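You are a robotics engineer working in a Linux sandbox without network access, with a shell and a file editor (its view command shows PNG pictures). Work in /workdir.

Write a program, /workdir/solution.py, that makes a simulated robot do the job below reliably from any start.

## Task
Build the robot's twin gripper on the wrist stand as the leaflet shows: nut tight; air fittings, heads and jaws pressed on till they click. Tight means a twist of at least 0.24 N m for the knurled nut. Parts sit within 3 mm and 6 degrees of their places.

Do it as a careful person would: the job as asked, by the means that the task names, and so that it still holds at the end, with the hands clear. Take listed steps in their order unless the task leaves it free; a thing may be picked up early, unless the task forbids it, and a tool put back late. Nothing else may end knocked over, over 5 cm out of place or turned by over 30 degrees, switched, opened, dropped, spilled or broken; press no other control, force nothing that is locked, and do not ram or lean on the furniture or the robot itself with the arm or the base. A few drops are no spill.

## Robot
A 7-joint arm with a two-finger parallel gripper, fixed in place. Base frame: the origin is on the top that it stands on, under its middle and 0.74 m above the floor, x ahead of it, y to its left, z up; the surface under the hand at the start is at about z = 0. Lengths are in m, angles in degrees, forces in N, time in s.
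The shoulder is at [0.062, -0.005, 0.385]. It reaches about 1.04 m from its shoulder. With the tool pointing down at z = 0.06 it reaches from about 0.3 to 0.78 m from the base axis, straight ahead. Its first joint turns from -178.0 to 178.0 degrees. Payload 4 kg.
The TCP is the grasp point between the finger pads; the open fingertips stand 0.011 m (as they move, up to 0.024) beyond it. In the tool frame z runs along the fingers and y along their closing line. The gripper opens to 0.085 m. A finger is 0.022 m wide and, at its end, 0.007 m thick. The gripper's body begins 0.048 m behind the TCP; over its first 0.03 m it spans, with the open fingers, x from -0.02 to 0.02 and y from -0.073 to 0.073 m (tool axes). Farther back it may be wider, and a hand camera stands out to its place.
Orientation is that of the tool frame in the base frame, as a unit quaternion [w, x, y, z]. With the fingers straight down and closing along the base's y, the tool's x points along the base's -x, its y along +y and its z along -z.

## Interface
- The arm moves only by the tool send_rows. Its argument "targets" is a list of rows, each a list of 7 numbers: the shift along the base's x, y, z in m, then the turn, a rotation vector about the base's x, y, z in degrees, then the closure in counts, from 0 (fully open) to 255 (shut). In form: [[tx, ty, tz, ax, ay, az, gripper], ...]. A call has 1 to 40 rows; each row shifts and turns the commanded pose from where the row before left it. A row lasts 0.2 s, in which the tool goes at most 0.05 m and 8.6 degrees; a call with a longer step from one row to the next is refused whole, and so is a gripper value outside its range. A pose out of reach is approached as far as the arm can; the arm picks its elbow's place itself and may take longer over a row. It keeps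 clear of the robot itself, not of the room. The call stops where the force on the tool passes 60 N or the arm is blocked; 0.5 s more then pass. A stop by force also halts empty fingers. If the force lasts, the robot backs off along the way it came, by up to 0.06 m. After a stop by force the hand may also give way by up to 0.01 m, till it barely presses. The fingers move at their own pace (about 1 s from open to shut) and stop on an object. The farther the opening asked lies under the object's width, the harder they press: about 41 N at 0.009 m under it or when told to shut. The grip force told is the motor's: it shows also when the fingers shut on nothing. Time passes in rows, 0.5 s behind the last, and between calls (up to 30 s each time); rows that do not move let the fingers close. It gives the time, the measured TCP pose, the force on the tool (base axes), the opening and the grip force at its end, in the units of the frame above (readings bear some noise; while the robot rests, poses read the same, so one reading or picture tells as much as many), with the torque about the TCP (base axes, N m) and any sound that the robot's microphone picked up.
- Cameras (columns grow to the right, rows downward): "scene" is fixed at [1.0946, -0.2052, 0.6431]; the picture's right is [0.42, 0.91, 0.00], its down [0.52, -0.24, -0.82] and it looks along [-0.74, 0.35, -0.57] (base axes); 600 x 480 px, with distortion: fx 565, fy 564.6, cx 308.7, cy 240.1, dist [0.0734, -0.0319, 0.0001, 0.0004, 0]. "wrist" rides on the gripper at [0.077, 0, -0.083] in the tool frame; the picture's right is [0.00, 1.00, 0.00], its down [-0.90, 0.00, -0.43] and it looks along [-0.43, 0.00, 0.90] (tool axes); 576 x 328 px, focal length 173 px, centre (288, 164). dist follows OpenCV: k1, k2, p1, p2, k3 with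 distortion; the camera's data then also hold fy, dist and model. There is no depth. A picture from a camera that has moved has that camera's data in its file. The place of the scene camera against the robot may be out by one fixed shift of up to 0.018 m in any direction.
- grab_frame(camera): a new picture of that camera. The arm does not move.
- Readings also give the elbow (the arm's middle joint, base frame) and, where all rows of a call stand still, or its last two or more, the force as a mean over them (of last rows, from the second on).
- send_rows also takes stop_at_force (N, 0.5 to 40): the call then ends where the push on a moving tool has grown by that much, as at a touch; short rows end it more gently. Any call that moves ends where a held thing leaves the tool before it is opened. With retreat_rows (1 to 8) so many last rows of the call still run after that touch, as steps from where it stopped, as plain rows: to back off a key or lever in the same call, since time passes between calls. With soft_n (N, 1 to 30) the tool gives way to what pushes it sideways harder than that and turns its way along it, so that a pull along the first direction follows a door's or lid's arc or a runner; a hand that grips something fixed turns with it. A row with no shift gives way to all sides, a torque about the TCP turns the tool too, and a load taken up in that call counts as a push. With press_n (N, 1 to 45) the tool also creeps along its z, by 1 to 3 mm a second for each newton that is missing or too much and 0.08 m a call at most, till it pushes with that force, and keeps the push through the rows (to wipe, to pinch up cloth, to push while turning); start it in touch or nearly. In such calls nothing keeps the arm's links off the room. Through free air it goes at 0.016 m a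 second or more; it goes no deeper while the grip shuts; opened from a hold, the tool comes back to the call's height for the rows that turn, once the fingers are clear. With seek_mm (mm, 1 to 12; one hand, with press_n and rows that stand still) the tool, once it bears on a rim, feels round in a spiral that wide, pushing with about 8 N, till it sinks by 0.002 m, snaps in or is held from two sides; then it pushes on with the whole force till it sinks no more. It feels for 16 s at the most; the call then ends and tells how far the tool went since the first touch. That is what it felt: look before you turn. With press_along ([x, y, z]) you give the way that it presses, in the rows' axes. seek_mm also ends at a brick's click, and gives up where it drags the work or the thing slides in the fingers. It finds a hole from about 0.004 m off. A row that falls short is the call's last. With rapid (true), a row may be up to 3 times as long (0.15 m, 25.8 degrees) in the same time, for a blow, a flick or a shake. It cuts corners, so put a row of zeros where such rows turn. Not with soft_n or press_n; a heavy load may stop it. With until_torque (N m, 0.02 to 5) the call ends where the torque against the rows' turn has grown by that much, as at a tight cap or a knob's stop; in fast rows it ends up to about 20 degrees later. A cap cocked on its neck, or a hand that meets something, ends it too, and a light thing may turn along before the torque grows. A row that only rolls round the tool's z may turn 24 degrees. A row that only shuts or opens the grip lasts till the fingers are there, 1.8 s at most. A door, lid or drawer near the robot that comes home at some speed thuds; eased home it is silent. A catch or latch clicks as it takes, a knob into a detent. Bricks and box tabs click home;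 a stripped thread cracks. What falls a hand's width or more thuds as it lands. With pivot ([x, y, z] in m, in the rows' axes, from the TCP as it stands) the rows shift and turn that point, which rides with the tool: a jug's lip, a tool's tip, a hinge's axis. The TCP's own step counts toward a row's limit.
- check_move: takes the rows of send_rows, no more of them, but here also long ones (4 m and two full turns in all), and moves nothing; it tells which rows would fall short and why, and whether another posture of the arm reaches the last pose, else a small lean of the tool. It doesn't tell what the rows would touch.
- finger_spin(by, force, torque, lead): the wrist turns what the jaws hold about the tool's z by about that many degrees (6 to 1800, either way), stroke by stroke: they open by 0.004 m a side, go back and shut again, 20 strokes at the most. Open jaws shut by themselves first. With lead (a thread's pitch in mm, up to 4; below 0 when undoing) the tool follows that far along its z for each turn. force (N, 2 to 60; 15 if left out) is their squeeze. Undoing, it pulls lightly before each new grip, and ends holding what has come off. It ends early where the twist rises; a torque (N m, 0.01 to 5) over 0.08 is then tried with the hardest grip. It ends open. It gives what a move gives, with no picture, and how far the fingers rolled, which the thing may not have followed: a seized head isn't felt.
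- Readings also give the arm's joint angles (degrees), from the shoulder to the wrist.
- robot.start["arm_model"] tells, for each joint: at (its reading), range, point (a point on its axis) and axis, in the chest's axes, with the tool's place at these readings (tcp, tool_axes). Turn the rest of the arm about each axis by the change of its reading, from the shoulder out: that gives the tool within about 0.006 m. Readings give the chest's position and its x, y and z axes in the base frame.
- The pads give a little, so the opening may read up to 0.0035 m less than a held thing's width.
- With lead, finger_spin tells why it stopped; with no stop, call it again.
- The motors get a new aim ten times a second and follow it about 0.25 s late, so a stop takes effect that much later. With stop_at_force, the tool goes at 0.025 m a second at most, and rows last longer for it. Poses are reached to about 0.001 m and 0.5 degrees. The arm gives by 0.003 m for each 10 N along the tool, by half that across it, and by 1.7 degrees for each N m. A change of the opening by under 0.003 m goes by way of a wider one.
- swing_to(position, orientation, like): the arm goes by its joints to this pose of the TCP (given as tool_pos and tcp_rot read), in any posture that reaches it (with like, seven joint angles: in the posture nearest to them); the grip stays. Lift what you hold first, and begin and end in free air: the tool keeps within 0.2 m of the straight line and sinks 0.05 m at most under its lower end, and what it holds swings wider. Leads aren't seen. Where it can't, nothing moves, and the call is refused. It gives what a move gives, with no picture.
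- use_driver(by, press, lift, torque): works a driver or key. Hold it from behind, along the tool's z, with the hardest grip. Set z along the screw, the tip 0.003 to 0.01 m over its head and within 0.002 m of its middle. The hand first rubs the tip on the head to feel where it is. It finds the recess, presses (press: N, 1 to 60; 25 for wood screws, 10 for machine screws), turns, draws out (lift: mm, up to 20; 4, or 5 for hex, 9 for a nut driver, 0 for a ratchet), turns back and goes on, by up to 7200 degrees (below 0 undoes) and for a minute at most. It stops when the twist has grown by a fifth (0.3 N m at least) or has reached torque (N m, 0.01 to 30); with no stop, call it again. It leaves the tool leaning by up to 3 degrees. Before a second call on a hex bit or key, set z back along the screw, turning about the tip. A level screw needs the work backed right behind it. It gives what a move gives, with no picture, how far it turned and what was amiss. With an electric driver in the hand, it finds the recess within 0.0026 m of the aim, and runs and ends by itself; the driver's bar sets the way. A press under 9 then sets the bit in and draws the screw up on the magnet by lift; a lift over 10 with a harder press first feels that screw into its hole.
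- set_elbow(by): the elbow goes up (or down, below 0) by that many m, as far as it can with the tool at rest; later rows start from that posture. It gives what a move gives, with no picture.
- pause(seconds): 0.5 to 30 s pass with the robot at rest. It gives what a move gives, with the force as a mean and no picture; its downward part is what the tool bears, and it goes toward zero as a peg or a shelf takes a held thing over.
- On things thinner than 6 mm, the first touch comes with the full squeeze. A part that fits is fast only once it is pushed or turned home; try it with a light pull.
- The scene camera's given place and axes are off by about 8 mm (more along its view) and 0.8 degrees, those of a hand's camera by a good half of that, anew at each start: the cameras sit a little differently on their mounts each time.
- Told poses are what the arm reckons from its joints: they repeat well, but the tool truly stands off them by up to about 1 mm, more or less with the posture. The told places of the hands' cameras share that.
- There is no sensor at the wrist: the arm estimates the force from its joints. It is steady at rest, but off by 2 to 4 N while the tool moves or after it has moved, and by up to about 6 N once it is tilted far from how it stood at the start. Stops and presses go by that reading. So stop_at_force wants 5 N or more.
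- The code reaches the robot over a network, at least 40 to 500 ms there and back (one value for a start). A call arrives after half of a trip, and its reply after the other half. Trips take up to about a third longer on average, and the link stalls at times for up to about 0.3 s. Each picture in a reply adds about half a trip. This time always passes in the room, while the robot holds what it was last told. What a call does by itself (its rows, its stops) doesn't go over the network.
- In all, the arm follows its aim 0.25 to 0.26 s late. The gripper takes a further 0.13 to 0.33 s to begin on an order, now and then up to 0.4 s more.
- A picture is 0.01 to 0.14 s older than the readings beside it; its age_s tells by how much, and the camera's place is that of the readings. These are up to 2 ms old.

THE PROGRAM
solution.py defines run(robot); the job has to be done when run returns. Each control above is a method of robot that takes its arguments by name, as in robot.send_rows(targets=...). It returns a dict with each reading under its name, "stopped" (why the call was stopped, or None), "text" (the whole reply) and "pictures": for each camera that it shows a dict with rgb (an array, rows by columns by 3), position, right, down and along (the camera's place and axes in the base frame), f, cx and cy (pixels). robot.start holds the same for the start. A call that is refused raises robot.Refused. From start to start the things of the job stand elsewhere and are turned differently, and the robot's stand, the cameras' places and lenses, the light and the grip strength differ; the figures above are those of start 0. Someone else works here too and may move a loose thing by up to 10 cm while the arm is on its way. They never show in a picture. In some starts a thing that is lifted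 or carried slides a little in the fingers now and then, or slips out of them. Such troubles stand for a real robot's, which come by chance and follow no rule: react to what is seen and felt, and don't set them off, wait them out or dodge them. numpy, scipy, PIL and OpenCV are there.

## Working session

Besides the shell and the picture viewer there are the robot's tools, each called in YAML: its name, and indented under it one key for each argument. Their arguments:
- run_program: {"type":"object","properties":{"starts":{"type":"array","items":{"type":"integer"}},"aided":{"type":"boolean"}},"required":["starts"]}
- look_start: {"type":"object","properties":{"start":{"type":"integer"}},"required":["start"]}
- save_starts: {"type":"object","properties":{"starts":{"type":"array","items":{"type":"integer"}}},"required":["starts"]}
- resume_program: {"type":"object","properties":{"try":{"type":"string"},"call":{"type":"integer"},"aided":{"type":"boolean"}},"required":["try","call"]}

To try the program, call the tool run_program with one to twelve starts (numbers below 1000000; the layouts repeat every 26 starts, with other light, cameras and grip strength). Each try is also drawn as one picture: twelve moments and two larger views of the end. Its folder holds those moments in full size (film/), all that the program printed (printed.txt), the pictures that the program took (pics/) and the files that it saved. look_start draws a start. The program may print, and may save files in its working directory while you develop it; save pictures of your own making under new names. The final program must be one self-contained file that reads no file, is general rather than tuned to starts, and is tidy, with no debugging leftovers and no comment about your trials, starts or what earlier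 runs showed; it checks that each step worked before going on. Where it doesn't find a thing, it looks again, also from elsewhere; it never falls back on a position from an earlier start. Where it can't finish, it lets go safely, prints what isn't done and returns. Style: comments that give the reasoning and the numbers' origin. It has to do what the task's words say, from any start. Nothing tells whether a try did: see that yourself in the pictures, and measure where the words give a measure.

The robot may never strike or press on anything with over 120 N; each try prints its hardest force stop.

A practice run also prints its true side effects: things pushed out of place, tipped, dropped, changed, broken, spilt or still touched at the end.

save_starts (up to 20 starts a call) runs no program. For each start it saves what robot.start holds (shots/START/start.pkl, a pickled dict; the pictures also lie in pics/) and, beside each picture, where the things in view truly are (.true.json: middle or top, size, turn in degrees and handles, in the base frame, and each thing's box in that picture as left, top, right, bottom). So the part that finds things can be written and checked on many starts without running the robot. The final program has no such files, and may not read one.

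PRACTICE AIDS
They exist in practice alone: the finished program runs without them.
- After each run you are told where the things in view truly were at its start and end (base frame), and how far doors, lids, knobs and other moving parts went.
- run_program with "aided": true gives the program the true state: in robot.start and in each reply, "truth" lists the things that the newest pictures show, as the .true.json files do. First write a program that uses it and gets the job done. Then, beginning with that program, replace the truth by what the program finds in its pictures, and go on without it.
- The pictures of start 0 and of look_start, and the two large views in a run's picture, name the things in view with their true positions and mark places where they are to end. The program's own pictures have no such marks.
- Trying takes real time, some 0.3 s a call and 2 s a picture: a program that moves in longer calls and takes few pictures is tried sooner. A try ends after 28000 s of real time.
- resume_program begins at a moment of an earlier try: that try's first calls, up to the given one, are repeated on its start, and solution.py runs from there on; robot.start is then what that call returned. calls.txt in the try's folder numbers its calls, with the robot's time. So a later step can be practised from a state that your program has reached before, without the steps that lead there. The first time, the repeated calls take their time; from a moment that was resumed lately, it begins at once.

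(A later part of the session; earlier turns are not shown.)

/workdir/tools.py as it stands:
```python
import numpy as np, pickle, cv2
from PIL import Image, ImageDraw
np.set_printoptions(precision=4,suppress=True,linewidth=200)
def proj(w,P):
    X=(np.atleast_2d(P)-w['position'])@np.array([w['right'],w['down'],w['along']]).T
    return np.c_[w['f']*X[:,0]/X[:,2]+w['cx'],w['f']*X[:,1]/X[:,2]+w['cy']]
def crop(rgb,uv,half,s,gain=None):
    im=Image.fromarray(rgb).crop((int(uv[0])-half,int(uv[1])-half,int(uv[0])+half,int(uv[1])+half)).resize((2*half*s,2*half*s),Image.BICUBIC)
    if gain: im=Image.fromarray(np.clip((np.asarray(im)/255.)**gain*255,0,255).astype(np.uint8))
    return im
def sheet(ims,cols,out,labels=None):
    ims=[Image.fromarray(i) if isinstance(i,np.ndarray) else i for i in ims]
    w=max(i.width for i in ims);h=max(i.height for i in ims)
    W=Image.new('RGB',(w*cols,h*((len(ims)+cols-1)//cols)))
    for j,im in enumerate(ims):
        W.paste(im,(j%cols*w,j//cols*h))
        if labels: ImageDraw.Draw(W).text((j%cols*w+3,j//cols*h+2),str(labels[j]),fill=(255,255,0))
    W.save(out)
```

```bash
cd /workdir && cat src/t_full.py src/35_things.py
```

```text
import pickle, time, os, traceback, json
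def run(robot):
    cfg=json.load(open('/workdir/cfg.json'))
    LOG=[]; st=dict(calls=0,t=0,truth=None); out=open('log.txt','w',buffering=1)
    np.set_printoptions(precision=1,suppress=True,linewidth=200)
    def say(*a): print(f"[{st['calls']} {st['t']:.0f}s]",*a,file=out)
    class R:
        start=robot.start; Refused=robot.Refused
        def __getattr__(s,name):
            def f(**k):
                r=getattr(robot,name)(**k); st['calls']+=1; st['t']=r.get('t',st['t']); st['grip']=r.get('finger_force')
                if st['t']>cfg.get('cap',2500): raise KeyboardInterrupt
                if name=='grab_frame': st['truth']=r.get('truth')
                if r.get('stopped') or r.get('heard'): say('  *',name,{a:b for a,b in k.items() if a!='targets'},r.get('stopped'),r.get('heard'))
                return r
            return f
    def terr(part,pose=None):
        pose=part.pose if pose is None else pose
        ts=[t for t in st['truth'] or [] if t['name']==part.kind.name]
        if not ts or pose is None: return None
        m=moved(pose,part.kind.shape.middle); t=min(ts,key=lambda t:norm(t['centre']-m)); p=part.kind.period
        return (m-t['centre'])*1000, (0 if p==15 else round(float((bearing(pose[:,0])-t['yaw']+p/2)%p-p/2),1))
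    def save(name):
        W=s.world
        pickle.dump(dict(mount=W.camera.mount,poses=[t.pose for t in W.things],seated=[t.seated for t in W.things],done=[t.done for t in W.things],table=W.table_corners,wall=W.wall,closure=s.arm.closure,aim=s.arm.aim,calls=st['calls']),open(name,'wb'))
    global DEBUG
    def DEBUG(tag,*a):
        if not isinstance(tag,str): return
        arm=s.arm
        if tag=='step':
            save(f"ck_{st['calls']}.pkl"); say('STEP',a[0].kind.name,'cpu',round(time.process_time()))
            if a[0].kind.name==cfg.get('until'): raise KeyboardInterrupt
        elif tag=='confirm':
            part,was,plan=a; G=was@plan.hold.frame@plan.hold.tool
            say('confirm v%d'%(len(LOG)-1),part.kind.name,was[:3,3]*1000,'moved',None if part.pose is None else (part.pose-was)[:3,3]*1000,'err',terr(part),f'cost {plan.cost:.1f} lean {lean_of(G):.0f} spin {stance_of(G)[5]:.0f} seat {plan.to_seat} w{plan.hold.grip.width} off{plan.hold.grip.frame[0,3]*1000:.0f} pitch {plan.pitch}')
        elif tag=='hung':
            s.view(); say('hung v%d'%(len(LOG)-1),'lean',lean_of(arm.pose),'believed',moved(arm.pose@s.in_hand,BAR.shape.middle)*1000,'tilt',angle_of((arm.pose@s.in_hand)[2,2]),[t for t in st['truth'] if 'bar' in t['name']])
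        elif tag=='closed': say('closed',round(arm.opening*1000,1),a[1],'F',arm.force,'grip',st.get('grip'))
        elif tag=='grasped': say('grasped v%d'%(len(LOG)-1),np.zeros(3),round(a[1],2),'err',terr(a[0],arm.pose@s.in_hand)); arm_drop(a[0])
        elif tag=='held': say('held v%d'%(len(LOG)-1),(a[1][1]-s.as_grasped)[:3,3]*1000,round(a[1][0],2),'SLID' if s.in_hand is a[2][1] else '',(a[2][1]-s.as_grasped)[:3,3]*1000,round(a[2][0],2),'err',terr(a[0],arm.pose@s.in_hand))
        elif tag=='seat': say('seat v%d'%(len(LOG)-1),a[1]*[1000,1000,1000,1],0.7,'held err',terr(a[0]))
        elif tag in('push','pressed'): say(tag,(arm.pose-a[1])[:3,3]*1000,'aim',(arm.aim-a[1])[:3,3]*1000,'F',arm.force,arm.sounds,round(arm.opening*1000,1))
        elif tag=='height': say('height v%d'%(len(LOG)-1),a[1]*1000,round(a[2],2),'err',terr(a[0]))
        elif tag=='recovered': p=a[0].pose; say('recovered v%d'%(len(LOG)-1),a[0].kind.name,a[1],None if p is None else (p[:3,3]*1000,'up',p[2,:3].round(2).tolist(),'flat',a[0].kind.lies_flat(p),'err',terr(a[0])),'cpu',round(time.process_time()))
        elif tag=='text': say('text',a[0][:700].replace('\n',' | '))
        else: say(tag,*a)
    rng=np.random.default_rng(int(abs(robot.start['tool_pos'][0])*1e4+abs(robot.start['tool_pos'][1])*1e7)); dropped={}
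    def arm_drop(part):
        st['drop']=None
        if rng.random()<cfg.get('drop',0)/(1+3*dropped.get(part,0)): st['drop']=int(rng.integers(3,28)); dropped[part]=dropped.get(part,0)+1
    follow0=Arm.follow
    def follow(arm,poses,**g):
        n=st.get('drop')
        if n is None or not s.held or g: return follow0(arm,poses,**g)
        if len(poses)<=n+2: st['drop']=max(n-len(poses),0); return follow0(arm,poses,**g)
        st['drop']=None; path=[arm.aim]+poses[:min(n+3,40)]; c=int((FULL_OPENING-min(arm.opening+.012,.085))/OPENING_PER_COUNT)
        rows=[[*map(float,np.concatenate(step_between(a,b))),255 if i<len(path)-4 else c] for i,(a,b) in enumerate(zip(path,path[1:]))]
        arm.note(arm.robot.send_rows(targets=rows)); arm.aim=arm.pose; arm.closure=c
        say('FORCED DROP',s.held.kind.name,(arm.pose@s.in_hand)[:3,3]*1000); arm.text='left the tool'; return 'left the tool'
    Arm.follow=follow
    class F(Fitter):
        def calibrate(self,spins):
            ok=Fitter.calibrate(self,spins)
            if cfg.get('failcal') and not st.get('failed') and rng.random()<cfg['failcal']: st['failed']=1; say('FORCED cal fail'); return False
            return ok
        def tighten(self,nut):
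            return True if cfg.get('notight') else Fitter.tighten(self,nut)
        def fit(self,part,aside=False):
            global ends_for
            if cfg.get('flipbar') and part.kind is BAR and not st.get('flipped'):
                st['flipped']=1; keep=ends_for
                ends_for=lambda part,a,o:[(6,g,p) for g in BAR.grips for p in (90,-90) if (turn('y',p)@inverse(g.frame))[2,3]<-.09]
                for _ in range(3):
                    try:
                        if part.pose is None: self.find(part)
                        self.take(part,True); break
                    except Trouble as e: say('flipbar',e)
                    except Stuck as e: say('flipbar',e); break
                ends_for=keep
                if self.held:
                    F_=shift(z=.012)@turn('x',180); self.in_hand=self.as_grasped=self.in_hand@F_
                    try: self.turn_over()
                    except Trouble as e: say('flipbar',e)
                    say('FLIPPED')
            return Fitter.fit(self,part,aside)
        def view(self):
            v=Fitter.view(self)
            LOG.append(dict(pic=last['pic'],pose=self.arm.pose,width=self.arm.opening,q=self.arm.joints,truth=st['truth'],call=st['calls'],poses=[t.pose for t in self.world.things],in_hand=self.in_hand if self.held else None,held=self.world.things.index(self.held) if self.held else None,mount=self.world.camera.mount))
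            return v
    last={}
    class R2(R):
        def grab_frame(s_,**k):
            r=R.__getattr__(s_,'grab_frame')(**k); last['pic']=r['pictures'][k['camera']]; return r
    import builtins
    global print
    print=lambda *a,**k: builtins.print(*a,**k) if 'file' in k else (say('PRINT',*a),builtins.print(*a))
    s=F(R2())
    try:
        if cfg.get('resume'):
            c=pickle.load(open(cfg['resume'],'rb')); W=s.world
            W.camera.mount=c['mount']; W.wall=c['wall']; W.widen_table(c['table']); s.arm.closure=c['closure']; s.arm.aim=c['aim']; st['calls']=c['calls']
            for t,p,q in zip(W.things,c['poses'],c['seated']): t.pose=p; t.seated=t.done=q
            if cfg.get('lost'):
                p=next(p for p in W.parts if p.kind.name==cfg['lost'][0] and not p.done); p.pose=None; p.last_seen=np.array(cfg['lost'][1:]); s.arm.aim=s.arm.pose; s.arm.closure=0
            for k,v in cfg.get('moved',{}).items(): W.parts[int(k)].pose=shift(*v[:2])@turn('z',v[2])
            s.arm.catches=sum(t.seated and t.kind.clicks for t in W.parts)
            s.assemble()
        else: s.survey(); s.assemble()
        s.withdraw()
        say('DONE')
        if cfg.get('poptest'):
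            arm=s.arm; jaw=s.world.parts[-1 if rng.random()<.5 else -3]
            tools=[shift(*jaw.pose[:2,3],.16+fingertip(0))@POINTING_DOWN@turn('z',side-bearing(s.world.stand.pose[:,0])) for side in (0,180)]
            tool=min(tools,key=lambda t:abs(stance_of(t)[5])); arm.set_opening(0); s.travel(nudged(tool,UP*.025),UP); arm.sounds=''
            arm.move([nudged(tool,UP*.003)],.004)
            for d in (2,4,6,8,10):
                arm.move([nudged(tool,UP*-d*MM)],.002); say('poptest',d,arm.force,arm.sounds)
                if arm.sounds: break
            arm.move([nudged(tool,UP*.03)],.006); s.close_catches(jaw); say('poptest end',arm.catches,arm.sounds)
    except KeyboardInterrupt: say('UNTIL')
    except Exception as e: say('FAIL',traceback.format_exc()); builtins.print('FAIL',repr(e))
    finally:
        pickle.dump(LOG,open('log.pkl','wb')); save('world.pkl')
        builtins.print('calls',st['calls'],'t',round(st['t']),'cpu',round(time.process_time()),'seated',sum(p.done for p in s.world.parts),'catches',s.arm.catches,'unheard',len(s.unheard))
# ------------------------------------------------------------------ things

@dataclass(eq=False)
class Grip:
    """A way to hold a part. In the grip's own frame the pads close along y, on the z axis."""
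    frame: np.ndarray       # in the part's frame
    width: float            # in mm, like the heights
    low: float              # the stretch of the axis that the pads can bear on
    high: float
    cost: float = 0         # how much worse than the best way it holds
    free_below: float = -99     # the fingers stay above this height, where the part is wider


def end_grips(length, reach, rolls=(0,)):
    """Grips by the two ends. They can't stand a fallen part up, but get it out of a corner."""
    return tuple(Grip(shift(z=length / 2 * MM) @ turn("z", roll) @ turn("x", side),
                      length, -reach, reach) for side in (90, -90) for roll in rolls)


@dataclass(eq=False)
class Kind:
    name: str
    shape: Shape
    period: int                 # it looks the same after this turn; 15 stands for round
    grips: tuple = ()
    falls: tuple = ()           # (axis, degrees) of the other ways it can come to lie
    reversible: bool = False    # whether it is the same upside down
    clicks: bool = False
    paired: bool = False        # two go on loose and are then pressed home together
    sunk: float = 0             # mm: how much of it the fingers must leave free at its seat
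    lead_in: float = 0          # mm: how far above its seat it first meets the assembly
    top: float = 0              # mm: the height at which the fingertips can press on it
    straddle: float = 0         # mm: their opening for that, to span a stud, a rail or a pair
    askew: float = 0            # their turn for that, from closing across the bar

    def lying(self, attitude):
        """Its pose when turned so and touching the table, with its middle over 0."""
        x, y, _ = moved(attitude, self.shape.middle)
        return shift(-x, -y, -self.shape.bottom(attitude)) @ attitude

    def rests(self):
        """The ways it can rest on the table, upright first."""
        return [self.lying(turn(axis, degrees)) for axis, degrees in (("x", 0),) + self.falls]

    def attitudes(self):
        """All the ways it can be tipped, some 20 degrees apart."""
        result = []
        for tilt in range(0, 91 if self.reversible else 181, 18):
            count = np.ceil(np.sin(np.radians(tilt)) * self.period / 22.5 + 0.01)
            result += [self.lying(turn("y", tilt) @ turn("z", roll))
                       for roll in np.arange(count) * self.period / count]
        return result

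    @property
    def end_for_end(self):
        return shift(z=2 * self.shape.middle[2]) @ turn("y", 180)

    def is_upright(self, pose):
        return (abs(pose[2, 2]) if self.reversible else pose[2, 2]) > 0.5

    def lies_flat(self, pose):
        return np.abs(pose[2, :3]).max() > 0.9999 and self.shape.bottom(pose) < MM

    def rolled_level(self, pose):
        """For a round kind, the same pose with its y level."""
        return pose @ turn("z", bearing(pose[2]) * (self.period == 15))

    def mistakable(self, pose):
        """A pose, and others that differ from it in their edges more than in their colours."""
        result = [pose]
        if self.period == 180 and self.shape.radius < 0.03:
            result += [pose @ turn("z", degrees) for degrees in (45, 90, 135)
                       if abs(pose[2, 2]) > 0.9]
        if self is HOLDER:
            result.append(pose @ turn("z", 180))
        if abs(pose[2, 2]) < 0.9 and not self.reversible:
            result.append(pose @ self.end_for_end)
        return result

    def twins(self, reversed_too=False):
        """The motions that map it onto itself."""
        turns = [turn("z", degrees) for degrees in range(0, 360, self.period)]
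        if reversed_too and self.reversible:
            turns += [self.end_for_end @ one for one in turns]
        return turns


@dataclass(eq=False)
class Thing:
    kind: Kind
    pose: np.ndarray = None     # None while it isn't known
    base: Kind = None           # what it goes onto
    seat: np.ndarray = None     # where it belongs, in the stand's frame
    seated: bool = False
    done: bool = False          # seated, fast and checked
    attempts: int = 0
    last_seen: np.ndarray = None
    tries: list = field(default_factory=list)       # tool poses from which a grasp failed
    cleared: list = field(default_factory=list)     # the parts put aside to get at it

    @property
    def middle(self):
        return moved(self.pose, self.kind.shape.middle)


SIDE, END, OVER = ("y", 90), ("x", 90), ("y", 180)
ALONG_X, ALONG_Y = turn("z", -90), np.eye(4)        # the closing line, in the part's frame
LEAFLET = Kind("leaflet", leaflet_shape(), 360)
STAND = Kind("wrist stand", stand_shape(), 180)
HOLDER = Kind("dowel holder", holder_shape(), 360)
MOUNT = Kind("robot's mount", mount_shape(), 360)
THICK_DOWEL, THIN_DOWEL = (
    Kind(name, dowel_shape(width / 2), 15,
         (Grip(ALONG_Y, width, 1.5, 30.5), end_grips(32, width / 2 - 1)[0]), (SIDE,),
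         reversible=True, sunk=13, lead_in=13, top=32)
    for name, width in (("thick dowel", 16), ("thin dowel", 12)))
BAR = Kind("carrier bar", bar_shape(), 360,
           tuple(Grip(shift(offset * MM) @ turn("z", side), 44, 0, 12, abs(offset) / 15)
                 for side in (0, 180) for offset in (0, 20, -20, 40, -40, 70, -70, 105, -105)),
           (("x", 180),), lead_in=36, top=12, straddle=18)
WASHER = Kind("thick washer", washer_shape(), 15, (Grip(ALONG_Y, 30, 0, 10), end_grips(10, 14)[0]),
              (SIDE,), reversible=True, lead_in=24, top=10, straddle=18)
NUT = Kind("knurled nut", nut_shape(), 15, (Grip(ALONG_Y, 35.5, 9, 22), *end_grips(22, 10)),
           (SIDE, OVER), sunk=6, lead_in=5, top=22, straddle=18)
# The fingers close on a fitting's cap or on its hexagon, which is 15 to 18 mm across.
FITTING = Kind("air fitting", fitting_shape(), 15,
               (Grip(ALONG_Y, 16.5, 22, 37), *end_grips(37, 3)), (SIDE, OVER),
               clicks=True, sunk=11, lead_in=10, top=37)
BLUE_HEAD, ORANGE_HEAD = (
    Kind(colour + " gripper head", head_shape(colour), 180,
         (Grip(ALONG_X, 42, 4, 31), Grip(ALONG_Y, 64.3, 45, 54, cost=8, free_below=45.5)),
         (SIDE, END, OVER), clicks=True, sunk=16, lead_in=9, top=32, straddle=31, askew=90)
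    for colour in ("blue", "orange"))
# The jaws stand out beyond the bar's sides, so a push on just one levers their head's catch open.
BLACK_JAW, WHITE_JAW = (
    Kind(colour + " vee jaw", jaw_shape(colour), 180,
         (Grip(ALONG_X, 28, 12, 43), Grip(ALONG_Y, 18, 2, 18, cost=1),
          *(Grip(shift(x * MM), 18, 2, 43, cost=3) for x in (-12, 12)), *end_grips(44, 8, (0, 90))),
         (END, SIDE, OVER), clicks=True, paired=True, lead_in=11, top=44, straddle=49)
    for colour in ("black", "white"))

# The leaflet's steps: each part, what it goes onto, and its seat in the stand's frame (mm, from
# the shapes and from where the parts come to rest). The nut's is where it meets the thread.
STEPS = [(kind, base, shift(x * MM, y * MM, z * MM)) for kind, base, x, y, z in (
    (THICK_DOWEL, STAND, -31, 0, 47), (THIN_DOWEL, STAND, 31, 0, 47), (BAR, STAND, 0, 0, 60),
    (WASHER, BAR, 0, 0, 72), (NUT, BAR, 0, 0, 91),
    (FITTING, BAR, -113, 0, 62), (FITTING, BAR, 113, 0, 62),
    (BLUE_HEAD, BAR, -69, 0, 72), (ORANGE_HEAD, BAR, 69, 0, 72),
    (BLACK_JAW, BLUE_HEAD, -69, -28, 116), (BLACK_JAW, BLUE_HEAD, -69, 28, 116),
    (WHITE_JAW, ORANGE_HEAD, 69, -28, 116), (WHITE_JAW, ORANGE_HEAD, 69, 28, 116))]
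NUT_TRAVEL = 0.009      # six turns of its thread take it down onto the washer
NUT_PITCH = 1.5         # mm
NUT_TORQUE = 0.3        # N m: a quarter over what the task asks
```

```bash
cd /workdir && cat src/70_scout.py; ls runs | tail -12; sed -n '/STEP carrier/,$p' runs/034_start213/log.txt | cut -c1-330
```

```text
# ------------------------------------------------------ moving and looking

class Scout:
    """Takes the hand about the table without touching anything, and finds things."""

    def __init__(self, robot):
        self.robot = robot
        self.arm, self.world = Arm(robot), World()
        self.held, self.in_hand = None, None        # a part, and its pose in the tool frame

    def body(self):
        if self.held:
            return Body(self.arm.opening, self.held.kind.shape, self.in_hand)
        return Body(self.arm.opening)

    def room(self):
        return Room(self.world, self.held)

    def view(self):
        picture = self.robot.grab_frame(camera="wrist")["pictures"]["wrist"]
        if self.held:
            self.held.pose = self.arm.pose @ self.in_hand
        return View(picture, self.world.camera, self.arm.pose, self.arm.opening)

    def look(self):
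        view = self.view()
        self.world.add_view(view)
        return view

    def check_hold(self):
        """Notices when the part has left the fingers, which then shut on nothing."""
        if self.held and (self.arm.opening < 0.006 or "left the tool" in self.arm.text):
            part, self.held = self.held, None
            part.pose = self.arm.pose @ self.in_hand
            self.world.forget(part)
            # Till they are opened, the robot would stop any move on account of it.
            self.arm.set_opening(self.arm.opening + RELEASE)
            raise Trouble(f"the {part.kind.name} slipped out of the fingers")

    def glide(self, poses, in_the_open=True):
        """Goes along poses in free air: at 0.2 m/s, or 0.12 m/s with a part in the hand."""
        stride, swing = (0.024, 6) if self.held else (0.04, 8)
        # After each 50 degrees or so that the tool has turned, the posture is mended.
        stances = np.array([stance_of(pose)[3:] for pose in [self.arm.aim] + poses])
        turned = np.cumsum(np.abs(wrapped(np.diff(stances, axis=0))) @ [2, 0, 1])
        legs = np.minimum(turned / (turned[-1] + 1e-6), 0.999) * np.ceil(turned[-1] / 60) // 1
        for leg in np.unique(legs):
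            stopped = self.arm.move([pose for pose, its in zip(poses, legs) if its == leg],
                                    stride, swing)
            self.check_hold()
            if stopped:
                raise Trouble(f"the arm was stopped on its way: {stopped}")
            self.arm.trust_readings()
            if in_the_open:
                self.arm.raise_elbow()
                if self.arm.is_wound_up() and self.world.wall is not None:
                    self.unwind_wrist()
                self.check_hold()

    def unwind_wrist(self):
        """Flips the wrist over, if the wide swing that this takes has room here or higher up."""
        arm, room, body, here = self.arm, self.room(), self.body(), self.arm.aim
        for _ in range(3):
            joints, swing = arm.wrist_flip()
            lift = max(room.lift(pose, body) for pose in swing)
            higher = nudged(arm.aim, UP * (lift + MARGIN))
            if lift <= 0 or not room.reaches(higher):
                break
            arm.move([higher], 0.024)
        if lift <= 0 and all(room.from_wall(moved(pose, body.cloud)).min() > MARGIN
                             for pose in swing):
            arm.change_posture(joints)
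        if not alike(arm.aim, here, 0.003, 2):
            arm.move([here], 0.024)

    def way_out(self, room, body):
        here = self.arm.aim
        # The hand may be touching something now; then it only has to get no deeper.
        least = min(room.gap(here, hand(body.opening)) - MM, 0.002)
        return (room.way_out(here, body, least, [UP, -here[:3, 2], -here[:3, 2] * [1, 1, 0.3]])[0]
                or [here, nudged(here, UP * max(room.lift(here, body), 0))])

    def back_off(self):
        """Takes the hand straight out into the open."""
        self.glide(self.way_out(self.room(), self.body()))

    def travel(self, goal, direction=None):
        """Takes the tool to a pose: out into the open, over all things, and in again.

        If a direction is given, the hand comes in from there.
        """
        room, body = self.room(), self.body()
        way_out = self.way_out(room, body)
        way_in = room.way_out(goal, body, MM, None if direction is None else [direction, UP])[0]
        route = way_in and room.route(self.arm.stance(way_out[-1]), stance_of(way_in[-1]), body)
        if not route:
            raise Trouble("there is no free way to where the hand has to go")
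        self.glide(way_out + route)
        if len(way_in) > 1:
            self.glide(way_in[::-1], in_the_open=False)

    def survey(self):
        """Finds the leaflet and the stand, calibrates the camera, and finds all the rest."""
        world = self.world
        self.arm.raise_elbow()
        for heading in self.safe_headings():
            # The pictures go round from the side to which the hand is turned already.
            spins = np.array([135, 45, -45, -135]) * np.sign(self.arm.stance(self.arm.aim)[5] + 0.1)
            for spin in spins:
                # At this height the fingertips clear the leaflet, the tallest thing, by 50 mm.
                start, goal = self.arm.stance(self.arm.aim), [heading, 0.42, 0.33, 0, 0, spin]
                self.glide([pose_of(stance) for stance in np.linspace(start, goal, 30)])
                self.look()
            world.find_leaflet()
            world.recognise([world.stand])
            if world.leaflet.pose is not None and world.stand.pose is not None:
                if self.calibrate(spins[::-1]):
                    break
                self.travel(pose_of(goal))
                world.stand.pose, world.camera.mount = None, CAMERA_MOUNT
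        else:
            raise Stuck("the leaflet or the wrist stand is nowhere to be seen")
        world.place_wall()
        world.recognise(world.missing())
        # A part that isn't found now is looked for again when its turn comes.
        with contextlib.suppress(Trouble):
            self.search(world.missing())

    def safe_headings(self):
        """Headings that keep the hand deep inside the table, and so far from the wall."""
        pictures = self.robot.start["pictures"]
        scene = pictures["scene"]
        pose = shift(*scene["position"])
        pose[:3, :3] = np.transpose([scene["right"], scene["down"], scene["along"]])
        bare = colour_bins(cv2.GaussianBlur(scene["rgb"].astype(np.float32), (0, 0), 1))[2]
        self.world.add_view(View(pictures["wrist"], self.world.camera, self.arm.pose,
                                 self.arm.opening))
        # The scene camera's place is a few cm out, which is good enough for this alone.
        table = ConvexHull(np.vstack([self.world.table_corners, table_points(
            bare, scene["f"], np.array([scene["cx"], scene["cy"]]), pose)])).equations
        best = max(range(-120, 121, 3),
                   key=lambda heading: inside(table, pose_of([heading, 0.42, 0, 0, 0, 0])[:3, 3]))
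        return best, best - 15, best + 15

    def calibrate(self, spins):
        """Looks at the stand from four sides, close up, to learn where the camera truly is.

        Returns whether it is the stand indeed, of whose edges some 0.8 then fit.
        """
        world = self.world
        world.calibrate(world.views, (8, 6, 4, 3, 2))
        close = []
        room, body = self.room(), self.body()
        stance = stance_of(shift(*world.stand.pose[:2, 3], 0.145) @ POINTING_DOWN)
        for spin, side in zip(spins, (1, -1, -1, 1)):
            # Seen now to the left and now to the right, it also shows how the camera is rolled.
            # With the TCP 30 mm past it, it is halfway up the picture.
            poses = [pose_of(np.append(stance[:5], spin)) @ shift(-0.03, side * aside)
                     for aside in (0.13, -0.13, 0.08, -0.08, 0.04, -0.04, 0)]
            self.travel(next((pose for pose in poses if room.lift(pose, body) <= 0
                              and pose_cost(room, pose, body, 0.015)[0] < 2), poses[-1]))
            close.append(self.look())
        world.calibrate(world.views, (6, 4, 3, 2))
        world.orient_stand(close)
        share = world.calibrate(world.views, (3, 2, 1.5, 1.5))
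        DEBUG("calibrated", share)
        return share > 0.6

    def search(self, things, fallen=False, looks=12):
        """Looks from place after place until these things are found, or the looks are spent."""
        world = self.world
        # Near the robot the tool leans inward to look under the plate, and far off outward.
        posts = ((0.36, 0.12, 25), (0.33, 0.16, 0), (0.43, 0.16, 0), (0.54, 0.16, 0),
                 (0.66, 0.16, 0), (0.66, 0.16, -35))
        stances = [np.array([heading, distance, height, 0, lean, spin])
                   for heading in range(-120, 121, 15) for spin in range(-135, 136, 45)
                   for distance, height, lean in posts
                   if inside(world.table, pose_of([heading, distance, 0, 0, lean, 0])[:3, 3]) > 0]
        for count in range(looks):
            things = [thing for thing in things if thing.pose is None]
            if not things:
                return
            points, interest = world.unexplored(things)
            self.look_from(stances,
                           lambda view, hidden: world.clarity(view, points, hidden) @ interest)
            world.recognise(things + world.missing(), fallen or count >= 3)

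    def look_around(self, place):
        """Looks at a place from three sides, close up."""
        world, place = self.world, place * [1, 1, 0] + UP * 0.015
        stances = [stance_of(shift(*place) @ turn("z", side) @ turn("y", lean) @ shift(z=distance)
                             @ turn("z", spin) @ POINTING_DOWN)
                   for side in range(0, 360, 30) for lean in (0, 25, 50)
                   for distance in (0.1, 0.16, 0.24) for spin in (0, 180)]
        points = place + [(x, y, 0) for x, y in itertools.product(np.arange(-3, 4) / 50, repeat=2)]
        interest, sides = np.ones(len(points)), []

        def gain(view, hidden):
            sight = view.pose[:3, 3] - place
            # Views 45 degrees apart tell as much of depth as they do of the rest.
            novelty = min([45] + [angle_of(side @ sight / norm(sight)) for side in sides]) + 5
            return world.clarity(view, points, hidden) @ interest * novelty / norm(sight)

        for _ in range(3):
            view = self.look_from(stances, gain)
            interest *= 1 - 0.7 * world.clarity(view, points)
            sides.append((view.pose[:3, 3] - place) / norm(view.pose[:3, 3] - place))

    def look_from(self, stances, gain):
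        """Looks from the free stance whose view gains the most, for the least way."""
        room, body, here = self.room(), self.body(), self.arm.stance(self.arm.aim)
        sample = self.world.views[-1] if self.world.views else self.look()

        def demerit(stance, hidden=False):
            way = np.abs(stance - here) @ [1 / 100, 1, 0, 1 / 100, 1 / 100, 1 / 300]
            return -gain(sample.imagined_at(pose_of(stance)), hidden) / (1 + way)

        def is_free(stance):
            pose = pose_of(stance)
            return (abs(stance[5]) < SPIN_LIMIT and room.reaches(pose)
                    and room.lift(pose, body) <= 0 and room.gap(pose, hand(body.opening)) > 0.015)

        # What things hide takes longer to work out, so it is done for the best few alone.
        best = itertools.islice(filter(is_free, sorted(stances, key=demerit)), 30)
        for stance in sorted(best, key=partial(demerit, hidden=True)):
            if room.route(here, stance, body):
                self.travel(pose_of(stance))
                return self.look()
        raise Trouble("there is no free place to look from")

    def recover(self, part):
        """Finds a part that has fallen or been moved, or that hasn't been seen at all."""
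        world, places = self.world, []
        self.back_off()
        self.arm.set_opening(FULL_OPENING)
        for attempt in range(5):
            place = world.oddest_place(places) if attempt % 3 else part.last_seen
            # It may have been taken for a part of its colours: the dowels differ in size alone.
            for other in world.loose() if attempt == 2 else ():
                if (other.kind is not part.kind
                        and other.kind.shape.made_of == part.kind.shape.made_of):
                    world.forget(other)
                    place = other.last_seen
            if place is not None:
                places.append(place)
                self.look_around(place)
                # Back at the likeliest place, fewer edges will do: it may lie in shade or glare.
                world.recognise_tumbled(part, place, 0.6 if attempt < 3 else 0.4)
            self.search([part], fallen=True, looks=4)
            DEBUG("recovered", part, attempt)
            if part.pose is not None:
                return
        raise Stuck(f"the {part.kind.name} is nowhere to be seen")


031_start206
031_start207
032_start206
033_start198
034_start208
034_start209
034_start210
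034_start211
034_start212
034_start213
034_start214
034_start215
[74 150s] STEP carrier bar cpu 46
[79 166s] confirm v18 carrier bar [102.9 264.4   0. ] moved [0.  0.1 0. ] err (array([ 0.9,  0.5, -0.5]), -0.4) cost 16.8 lean 45 spin 35 seat False w44 off-105 pitch -90
[82 172s] closed 43.9 None F [-0.2  1.9  3.2] grip 25.0
[83 172s] grasped v19 [0. 0. 0.] 0.73 err (array([ 1.3,  0.9, -0.8]), 0.7)
[88 185s] hung v20 lean 59.63914616899647 believed [638.5 146.9 144.9] tilt 74.93171604005235 [{'name': 'carrier bar', 'centre': [0.624, 0.133, 0.139], 'size': [0.254, 0.044, 0.021], 'yaw': 39.0, 'tilt': 98, 'foot_top_z': [0.012, 0.267]}]
[89 187s]   * send_rows {'stop_at_force': 8} stopped in row 7: the force on the tool changed by as much as was asked; the commanded pose now lies on the row's line, as far along as the tool got None
[89 187s] push [-0.1  0.7  6.1] aim [-0.1  0.   6.2] F [ 1.3  5.4 -2.6]  43.9
[91 200s] push [ 0.3  0.7 -0.3] aim [0. 0. 0.] F [ 1.6  2.8 -0.1]  43.9
[94 204s] FLIPPED
[115 234s] recovered v24 carrier bar 0 (array([556.2,  78.4,  21. ]), 'up', [0.0, 0.0, -1.0], 'flat', np.True_, 'err', (array([ 0.2,  0.4, -0.5]), -179.7)) cpu 73
[121 258s] confirm v25 carrier bar [556.2  78.4  21. ] moved [-0.3 -0.7  0. ] err (array([-0.1, -0.3, -0.5]), -179.7) cost 18.9 lean 0 spin 31 seat False w44 off0 pitch 180
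[124 264s] closed 43.9 None F [-1.   0.5  0.7] grip 25.2
[125 264s] grasped v26 [0. 0. 0.] 0.98 err (array([-0.2, -0.3, -0.7]), -179.8)
[128 267s] held v27 [-0.   0.   0.3] 0.96  [-0.   0.   0.5] 0.97 err (array([ 0.1, -0.4, -0.8]), 179.9)
[130 272s]   * send_rows {'stop_at_force': 8} stopped in row 11: the force on the tool changed by as much as was asked; the commanded pose now lies on the row's line, as far along as the tool got None
[130 272s] push [ 0.2  0.1 -0.7] aim [ 0.   0.  -0.6] F [ 0.5  0.8 -2. ]  43.9
[136 277s] confirm v28 carrier bar [560.  80.  21.] moved [0.1 0.1 0. ] err (array([ 0.1,  0.1, -0.5]), 179.9) cost 20.7 lean 0 spin 31 seat False w44 off0 pitch 180
[139 284s] closed 43.9 None F [-0.1  0.1  0.3] grip 24.7
[140 284s] grasped v29 [0. 0. 0.] 0.94 err (array([-0. ,  0.2, -0.6]), 179.9)
[143 286s] held v30 [-0.   0.   0.3] 0.96  [-0.   0.   0.5] 0.97 err (array([ 0. , -0.7, -0.8]), 179.9)
[145 291s]   * send_rows {'stop_at_force': 8} stopped in row 11: the force on the tool changed by as much as was asked; the commanded pose now lies on the row's line, as far along as the tool got None
[145 291s] push [ 0.5  0.3 -0.5] aim [ 0.   0.  -0.6] F [-1.4  0.8 -2.8]  43.9
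[161 317s] confirm v31 carrier bar [560.  80.  21.] moved [0.3 0.7 0. ] err (array([ 0.3,  0.7, -0.5]), 180.0) cost 22.6 lean 50 spin 72 seat False w44 off105 pitch -90
[164 323s] closed 43.9 None F [ 2.2  4.  -1.6] grip 24.7
[165 323s] grasped v32 [0. 0. 0.] 0.98 err (array([ 0.3, -0.3, -0.6]), 179.7)
[168 330s]   * send_rows {} stopped in row 6: the force on the tool passed its limit at 60 N (the readings are from after the stop); the commanded pose is now the measured one None
[183 350s] hung v33 lean 55.40738481149054 believed [508.1 -10.  145.9] tilt 74.80905889958048 [{'name': 'carrier bar', 'centre': [0.508, -0.009, 0.229], 'size': [0.254, 0.044, 0.021], 'yaw': -120.0, 'tilt': 19, 'foot_top_z': [0.178, 0.281]}]
[184 352s] push [ 0.2 -0.4 -0.2] aim [0. 0. 0.] F [-0.7 -3.1 -1. ]  43.9
[186 365s] push [-0.9 -0.7 -0.2] aim [0. 0. 0.] F [-1.6 -2.1 -0.9]  43.9
[212 417s] recovered v37 carrier bar 0 (array([597.1, 144.9,   0. ]), 'up', [0.0, 0.0, 1.0], 'flat', np.True_, 'err', (array([ 0.1, -0.1, -0.5]), 0.2)) cpu 98
[223 453s] confirm v38 carrier bar [597.1 144.9   0. ] moved [0.2 0.2 0. ] err (array([ 0.3,  0.1, -0.5]), 0.1) cost 2.3 lean 0 spin -135 seat True w44 off0 pitch 0
[226 459s] closed 43.9 None F [-0.6  0.9 -0.1] grip 24.9
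[227 459s] grasped v39 [0. 0. 0.] 0.74 err (array([ 0.4,  0.2, -0.5]), 0.0)
[232 468s] held v40 [-0.1  0.   0.3] 0.7  [-0.7  0.   1.2] 0.72 err (array([ 0.1, -0. , -0.2]), 0.2)
[232 468s] seat v40 [ 0.3  0.   0.2 -0.3] 0.7 held err (array([ 0.1, -0. , -0.2]), 0.2)
[233 470s] push [-0.5 -0.3 39.9] aim [ 0.  0. 40.] F [ 0.1  0.2 -2.8]  43.9
[234 475s] push [-0.2  0.3 -0.5] aim [ 0.  0. -4.] F [-2.4  0.3  4.2]  43.9
[237 478s] height v41 [-0.1  0.3 -0.8] 0.77 err (array([ 0.3,  0. , -0.5]), 0.0)
[237 478s] STEP thick washer cpu 100
[237 478s] UNTIL
```

```bash
cd /workdir && for s in 208 209; do echo == $s; sed -n '/STEP carrier/,$p' runs/034_start$s/log.txt | cut -c1-260; done; ls runs/034_start213
```

```text
== 208
[67 158s] STEP carrier bar cpu 43
[71 170s] confirm v17 blue gripper head [305.9 138.2   0.1] moved [0.2 0.3 0. ] err (array([ 0.1, -0.5, -0.5]), 0.2) cost 6.6 lean 5 spin -37 seat False w42 off0 pitch 0
[74 177s] closed 42.0 None F [ 0.3  1.  -0.7] grip 36.5
[75 177s] grasped v18 [0. 0. 0.] 0.72 err (array([-0.8, -0. , -0.9]), 0.1)
[79 186s] held v19 [-0.1  0.   1.3] 0.63  [-0.3  0.   1.9] 0.72 err (array([-1.2,  0.3, -0.3]), 0.1)
[81 191s]   * send_rows {'stop_at_force': 8} stopped in row 11: the force on the tool changed by as much as was asked; the commanded pose now lies on the row's line, as far along as the tool got None
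[81 191s] push [-0.1  0.5 -0.2] aim [ 0.   0.  -0.2] F [-0.8  2.4 -4.6]  42.0
[87 201s] confirm v20 carrier bar [133.2 252.1   0. ] moved [-0.3  0.3  0. ] err (array([-0.2,  0.4, -0.5]), -0.6) cost 17.2 lean 40 spin -33 seat False w44 off105 pitch -90
[90 209s] closed 44.0 None F [-0.2  1.6 -0.9] grip 37.0
[91 209s] grasped v21 [0. 0. 0.] 0.82 err (array([-0.3,  0.9, -0.3]), -0.9)
[98 226s] hung v22 lean 65.12009232540345 believed [139.4 526.5 145.5] tilt 74.88699381351043 [{'name': 'carrier bar', 'centre': [0.139, 0.528, 0.139], 'size': [0.254, 0.044, 0.021], 'yaw': -139.0, 'tilt': 109, 'foot_top_z': [0.016, 0.263]}]
[99 229s] push [-0.   0.3  1. ] aim [0. 0. 0.] F [ 0.4 -1.5 -5.2]  44.0
[101 242s] push [-0.3  0.3  0.4] aim [0. 0. 0.] F [ 1.1  0.9 -1.9]  44.0
[106 250s] FLIPPED
[127 281s] recovered v26 carrier bar 0 (array([ 61.4, 462. ,  21. ]), 'up', [0.0, 0.0, -1.0], 'flat', np.True_, 'err', (array([-0.6, -0. , -0.5]), 180.0)) cpu 70
[131 307s] confirm v27 carrier bar [ 61.4 462.   21. ] moved [0.6 0.5 0. ] err (array([-0. ,  0.4, -0.5]), 179.9) cost 19.9 lean 0 spin -50 seat False w44 off0 pitch 180
[134 315s] closed 44.0 None F [ 0.5  1.3 -1.6] grip 36.8
[135 315s] grasped v28 [0. 0. 0.] 0.78 err (array([ 0.1,  0.4, -0.7]), 179.9)
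[138 319s] held v29 [0.  0.  0.2] 0.78  [0.1 0.  0.7] 0.88 err (array([0.7, 0. , 0.2]), 179.9)
[140 325s]   * send_rows {'stop_at_force': 8} stopped in row 11: the force on the tool changed by as much as was asked; the commanded pose now lies on the row's line, as far along as the tool got None
[140 325s] push [-0.2 -0.1  0. ] aim [0. 0. 0.] F [-0.6  2.1 -5.7]  44.0
[146 334s] confirm v30 carrier bar [ 60. 460.  21.] moved [-0.5 -0.2  0. ] err (array([ 0.5, -0.2, -0.5]), 179.5) cost 21.8 lean 0 spin -50 seat False w44 off0 pitch 180
[149 342s] closed 44.0 None F [ 0.1 -0.1 -1.1] grip 36.5
[150 342s] grasped v31 [0. 0. 0.] 0.81 err (array([ 0.6, -0.3, -0.5]), 179.4)
[153 346s] held v32 [-0.   0.   0.1] 0.79  [0.  0.  0.5] 0.86 err (array([-0.5,  0. , -0.5]), 179.9)
[155 351s]   * send_rows {'stop_at_force': 8} stopped in row 11: the force on the tool changed by as much as was asked; the commanded pose now lies on the row's line, as far along as the tool got None
[155 351s] push [-0.2  0.6 -0. ] aim [ 0.  0. -0.] F [ 0.   0.2 -3.1]  44.0
[166 369s] confirm v33 carrier bar [ 60. 460.  21.] moved [-0.3  0.3  0. ] err (array([-0.3, -0.7, -0.5]), 179.9) cost 22.8 lean 35 spin -89 seat False w44 off-105 pitch -90
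[169 377s] closed 44.0 None F [ 0.5 -0.3 -1.2] grip 36.7
[170 377s] grasped v34 [0. 0. 0.] 0.96 err (array([-0.1,  0.2, -0.5]), -180.0)
[187 409s] hung v35 lean 69.99126931958007 believed [-19.9 526.  144.7] tilt 74.98782232879911 [{'name': 'carrier bar', 'centre': [-0.033, 0.537, 0.152], 'size': [0.254, 0.044, 0.021], 'yaw': -40.0, 'tilt': 64, 'foot_top_z': [0.033, 0.271]}]
[188 411s] push [ 0.1 -0.3 -0.2] aim [0. 0. 0.] F [-0.3 -0.8 -3.3]  44.0
[190 425s] push [-0.1 -0.4  0.4] aim [0. 0. 0.] F [ 0.8  0.8 -1.4]  44.0
[210 458s] recovered v39 carrier bar 0 (array([ 68.1, 453.3,   0. ]), 'up', [0.0, 0.0, 1.0], 'flat', np.True_, 'err', (array([ 0.1,  0.3, -0.5]), -0.2)) cpu 99
[224 502s] confirm v40 carrier bar [ 68.1 453.3   0. ] moved [-0.3  0.2  0. ] err (array([-0.1,  0.5, -0.5]), -0.2) cost 2.2 lean 0 spin -129 seat True w44 off0 pitch 0
[227 510s] closed 44.0 None F [ 1.7 -1.2  0.5] grip 37.2
[228 510s] grasped v41 [0. 0. 0.] 0.82 err (array([ 0.3,  0.5, -0.5]), -0.1)
[232 520s] held v42 [-0.2  0.   0.3] 0.81  [-0.5  0.   0.8] 0.79 err (array([-0.5,  0.1, -0. ]), 0.3)
[232 520s] seat v42 [-0.   0.6  0.3 -0. ] 0.7 held err (array([-0.5,  0.1, -0. ]), 0.3)
[233 522s] push [-0.1 -0.7 39.9] aim [ 0.  0. 40.] F [ 1.3 -0.5 -4.5]  44.0
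[234 528s] push [ 0.3 -0.2 -0.3] aim [ 0.  0. -4.] F [-2.6 -0.5  3.1]  44.0
[237 532s] height v43 [ 0.2  0.6 -0.3] 0.81 err (array([ 0.3, -0.3, -0.5]), -0.0)
[237 532s] STEP thick washer cpu 101
[237 532s] UNTIL
== 209
[78 193s] STEP carrier bar cpu 51
[81 227s] confirm v17 air fitting [600.  252.3   0. ] moved [0.  0.4 0. ] err (array([-0.9, -0.3, -0.4]), 0) cost 6.6 lean 0 spin 61 seat False w16.5 off0 pitch 0
[84 234s] closed 15.0 None F [-1.9  1.3 -3. ] grip 39.9
[85 234s] grasped v18 [0. 0. 0.] 0.74 err (array([-0.7, -0.4, -0.6]), 0)
[87 241s] PRINT Trying again: the air fitting slipped out of the fingers.
[106 274s] recovered v22 air fitting 0 (array([533.6,  15.3,   8.2]), 'up', [-1.0, 0.0, 0.0], 'flat', np.True_, 'err', (array([-0.5,  0. ,  0.2]), 0)) cpu 91
[114 292s] confirm v23 air fitting [533.6  15.3   8.2] moved [-0.6 -0.7  0. ] err (array([-0.2, -0.2,  0.2]), 0) cost 10.2 lean 30 spin -46 seat False w16.5 off0 pitch 0
[117 300s] closed 14.7 None F [-0.8  0.4 -4.2] grip 40.0
[118 300s] grasped v24 [0. 0. 0.] 0.71 err (array([-0.3,  0.3,  0.1]), 0)
[124 314s] held v25 [-0.   0.   0.3] 0.55  [-2.3  0.   3.3] 0.67 err (array([-1.7, -0.5,  0.4]), 0)
[126 320s]   * send_rows {'stop_at_force': 8} stopped in row 11: the force on the tool changed by as much as was asked; the commanded pose now lies on the row's line, as far along as the tool got None
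[126 320s] push [0.9 0.1 0.2] aim [0.  0.  0.2] F [-3.1  4.   1.5]  14.7
[140 347s] confirm v26 carrier bar [272.3 363.    0. ] moved [-81.8 -42.    0. ] err (array([-0.5, -1. , -0.5]), 0.2) cost 17.2 lean 45 spin -115 seat False w44 off-105 pitch 90
[140 347s] flipbar the carrier bar isn't where it was seen
[146 359s] confirm v27 carrier bar [190.5 321.    0. ] moved [0.6 0.2 0. ] err (array([ 0.1, -0.8, -0.5]), 0.3) cost 17.2 lean 45 spin -127 seat False w44 off-105 pitch 90
[149 367s] closed 44.1 None F [-2.4  2.5  0.6] grip 39.4
[150 367s] grasped v28 [0. 0. 0.] 0.83 err (array([ 0. , -0.6, -0.8]), 0.3)
[176 425s] hung v29 lean 59.97213632079753 believed [382.3 102.3 145. ] tilt 75.03991850686265 [{'name': 'carrier bar', 'centre': [0.384, 0.09, 0.141], 'size': [0.254, 0.044, 0.021], 'yaw': 100.0, 'tilt': 102, 'foot_top_z': [0.015, 0.267]}]
[177 428s] push [ 0.6 -0.6  2.8] aim [0. 0. 0.] F [-2.  -2.7  2.8]  44.1
[179 441s] push [-0.2  0.6  0.8] aim [0. 0. 0.] F [-2.5  1.5 -2.1]  44.1
[187 465s] FLIPPED
[205 497s] recovered v33 carrier bar 0 (array([401.8, -15.7,  21. ]), 'up', [0.0, 0.0, -1.0], 'flat', np.True_, 'err', (array([  0.8, -10.7,  -0.5]), -180.0)) cpu 118
[209 524s] confirm v34 carrier bar [401.8 -15.7  21. ] moved [-2.6 12.3  0. ] err (array([-1.8,  1.5, -0.5]), -180.0) cost 19.0 lean 0 spin 103 seat False w44 off0 pitch 180
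[209 524s] PRINT Trying again: the carrier bar isn't where it was seen.
[213 530s] confirm v35 carrier bar [399.2  -3.5  21. ] moved [0.8 0.5 0. ] err (array([-1. ,  2. , -0.5]), -179.9) cost 20.9 lean 0 spin 101 seat False w44 off0 pitch 180
[216 538s] closed 44.1 None F [-1.5  1.1 -0.6] grip 40.0
[217 538s] grasped v36 [0. 0. 0.] 0.93 err (array([-0.9,  2.2, -1.1]), 180.0)
[220 543s] held v37 [0.  0.  0.5] 0.9  [0.  0.  0.5] 0.91 err (array([-0.8,  1.6, -1.7]), 180.0)
[222 549s]   * send_rows {'stop_at_force': 8} stopped in row 11: the force on the tool changed by as much as was asked; the commanded pose now lies on the row's line, as far along as the tool got None
[222 549s] push [ 0.8 -0.5 -1.3] aim [ 0.   0.  -1.2] F [-2.5  1.9 -5. ]  44.1
[228 557s] confirm v38 carrier bar [400.   0.  21.] moved [ 0.4 -0.7  0. ] err (array([-1.6,  1.3, -0.5]), -179.9) cost 22.9 lean 0 spin 100 seat False w44 off0 pitch 180
[231 566s] closed 44.1 None F [-1.8  0.7  0.5] grip 39.5
[232 566s] grasped v39 [0. 0. 0.] 0.97 err (array([-1. ,  1.6, -1.1]), -179.9)
[235 570s] held v40 [0.  0.  0.5] 0.94  [0.  0.  0.6] 0.94 err (array([-0.8,  1. , -1. ]), -179.9)
[237 576s]   * send_rows {'stop_at_force': 8} stopped in row 12: the force on the tool changed by as much as was asked; the commanded pose now lies on the row's line, as far along as the tool got None
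[237 576s] push [ 0.7  0.  -1. ] aim [ 0.  0. -1.] F [-1.3  3.7 -4.4]  44.1
[247 593s] confirm v41 carrier bar [400.   0.  21.] moved [ 1.4 -0.8  0. ] err (array([-0.6,  1.2, -0.5]), -179.9) cost 23.0 lean 45 spin 139 seat False w44 off105 pitch -90
[250 602s] closed 44.1 None F [ 0.8  0.3 -1.4] grip 39.4
[251 602s] grasped v42 [0. 0. 0.] 0.94 err (array([ 0.3, -0.3, -0.2]), -179.9)
[258 617s] hung v43 lean 59.88468082250654 believed [451.  -89.7 145. ] tilt 74.99773514413485 [{'name': 'carrier bar', 'centre': [0.461, -0.106, 0.153], 'size': [0.254, 0.044, 0.021], 'yaw': -60.0, 'tilt': 63, 'foot_top_z': [0.035, 0.271]}]
[259 620s] push [-0.2 -0.4 -0.2] aim [0. 0. 0.] F [ 0.6  4.6 -4.1]  44.1
[261 634s] push [-0.9 -0.5 -0.4] aim [0. 0. 0.] F [ 0.1  3.2 -2. ]  44.1
[286 680s] recovered v47 carrier bar 0 (array([395.2,   5.8,   0. ]), 'up', [0.0, 0.0, 1.0], 'flat', np.True_, 'err', (array([-0.8, -1.2, -0.5]), -0.2)) cpu 155
[292 719s] confirm v48 carrier bar [395.2   5.8   0. ] moved [0.1 1.2 0. ] err (array([-0.7, -0.1, -0.5]), -0.1) cost 1.3 lean 0 spin -61 seat True w44 off0 pitch 0
[295 727s] closed 44.1 None F [-0.5  1.8 -1. ] grip 39.6
[296 727s] grasped v49 [0. 0. 0.] 0.7 err (array([-1.1, -0.1, -0.3]), 0.1)
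[299 734s] held v50 [ 0.1  0.  -0.2] 0.73  [ 0.  0. -0.] 0.75 err (array([-1.2, -0.5,  0.2]), 0.2)
[299 734s] seat v50 [ 0.1  0.3 -0.2 -0.5] 0.7 held err (array([-1.2, -0.5,  0.2]), 0.2)
[300 737s] push [-0.2 -0.2 40. ] aim [ 0.  0. 40.] F [-1.9  0.6 -5.7]  44.1
[301 743s]   * send_rows {'stop_at_force': 10} stopped in row 25: the force on the tool changed by as much as was asked; the commanded pose now lies on the row's line, as far along as the tool got None
[301 743s] push [-0.1 -0.1  0.5] aim [0.  0.  0.4] F [-3.1  2.7 -3.2]  44.1
[304 746s] height v51 [ 0.   0.4 -0.2] 0.78 err (array([-0.7, -0.3, -0.5]), 0.1)
[304 746s] STEP thick washer cpu 157
[304 746s] UNTIL
calls.txt
ck_237.pkl
ck_35.pkl
ck_59.pkl
ck_74.pkl
film
film.png
log.pkl
log.txt
pics
printed.txt
solution.py
world.pkl
```

```bash
cd /workdir && sed -n '163,186p' runs/034_start213/calls.txt | cut -c1-420; cat dev.py
```

```text
163 321.0 s send_rows
164 322.9 s send_rows
165 322.9 s grab_frame
166 326.8 s send_rows
167 328.7 s send_rows
168 330.5 s send_rows
169 333.0 s send_rows
170 334.4 s send_rows
171 335.8 s send_rows
172 337.7 s send_rows
173 339.0 s set_elbow
174 339.8 s set_elbow
175 340.6 s set_elbow
176 342.2 s send_rows
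177 343.8 s send_rows
178 345.8 s send_rows
179 346.9 s set_elbow
180 347.9 s set_elbow
181 348.7 s set_elbow
182 349.7 s send_rows
183 349.7 s grab_frame
184 351.9 s send_rows
185 360.5 s send_rows
186 364.8 s send_rows
from tools import *
import core
from core import *
import glob,time
KINDS={k.name:k for k in vars(core).values() if isinstance(k,Kind)}
def tpose(t): return shift(t['centre'][0],t['centre'][1],t['foot_top_z'][0])@turn('z',t['yaw'])
def truths(L):
    out=[]
    for l in L:
        for t in l['truth'] or []:
            if not any(o['name']==t['name'] and norm(np.array(o['centre'])-t['centre'])<0.004 for o in out): out.append(t)
    return out
def error(kind,pose,T):
    ts=[t for t in T if t['name']==kind.name]
    if not ts: return None
    m=moved(pose,kind.shape.middle); t=min(ts,key=lambda t:norm(t['centre']-m))
    p=kind.period; return ((m-t['centre'])[:2]*1000).round(1).tolist(), (0 if p==15 else round(float((bearing(pose[:,0])-t['yaw']+p/2)%p-p/2),1))
def overlay(view,items,scale=2,gamma=.6):
    im=Image.fromarray(((view.image/255.).clip(0,1)**gamma*255).astype('u1'));im=im.resize((im.width*scale,im.height*scale),Image.BICUBIC);D=ImageDraw.Draw(im)
    for i,(sh,T) in enumerate(items):
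        s=Sighting(view,sh,lambda x:inverse(view.pose)@T,[o for j,o in enumerate(items) if j!=i])
        k=s.edge_points(None)
        for u in (view.pixels(moved(s.place(0),sh.edges[k]))+.5)*scale: D.point([u[0],u[1]],fill=(255,0,0))
    return im
def load(d):
    d=glob.glob(f'runs/{d}')[-1] if '_' in str(d) else sorted(glob.glob(f'runs/*_start{d}'))[-1]
    L=pickle.load(open(d+'/log.pkl','rb')); w=pickle.load(open(d+'/world.pkl','rb'))
    W=World(); W.camera.mount=w['mount']; W.wall=w['wall']; W.widen_table(w['table'])
    for t,p in zip(W.things,w['poses']): t.pose=p
    V=[View(l['pic'],W.camera,l['pose'],l['width']) for l in L]
    return W,V,L
def around(view,items,p,half=60,scale=3):
    u=view.pixels(moved(inverse(view.pose),np.array(p)))
    im=overlay(view,items,scale); return im.crop([int(scale*x) for x in (u[0]-half,u[1]-half,u[0]+half,u[1]+half)])
def state(d,i):
    """world as it was at view i of a full run"""
    d=glob.glob(f'runs/{d}')[-1] if '_' in str(d) else sorted(glob.glob(f'runs/*_start{d}'))[-1]
    L=pickle.load(open(d+'/log.pkl','rb')); w=pickle.load(open(d+'/world.pkl','rb'))
    W=World(); W.camera.mount=w['mount']; W.wall=w['wall']; W.widen_table(w['table'])
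    for t,p in zip(W.things,L[i]['poses']): t.pose=p
    for p in W.parts: p.seated=p.pose is not None and norm((p.pose-W.stand.pose@p.seat)[:3,3])<.012
    return W,L
def vw(W,l): return View(l['pic'],W.camera,l['pose'],l['width'])
def show(W,l,scale=2): return overlay(vw(W,l),[(t.kind.shape,t.pose) for t in W.known() if t.kind is not MOUNT],scale)
```

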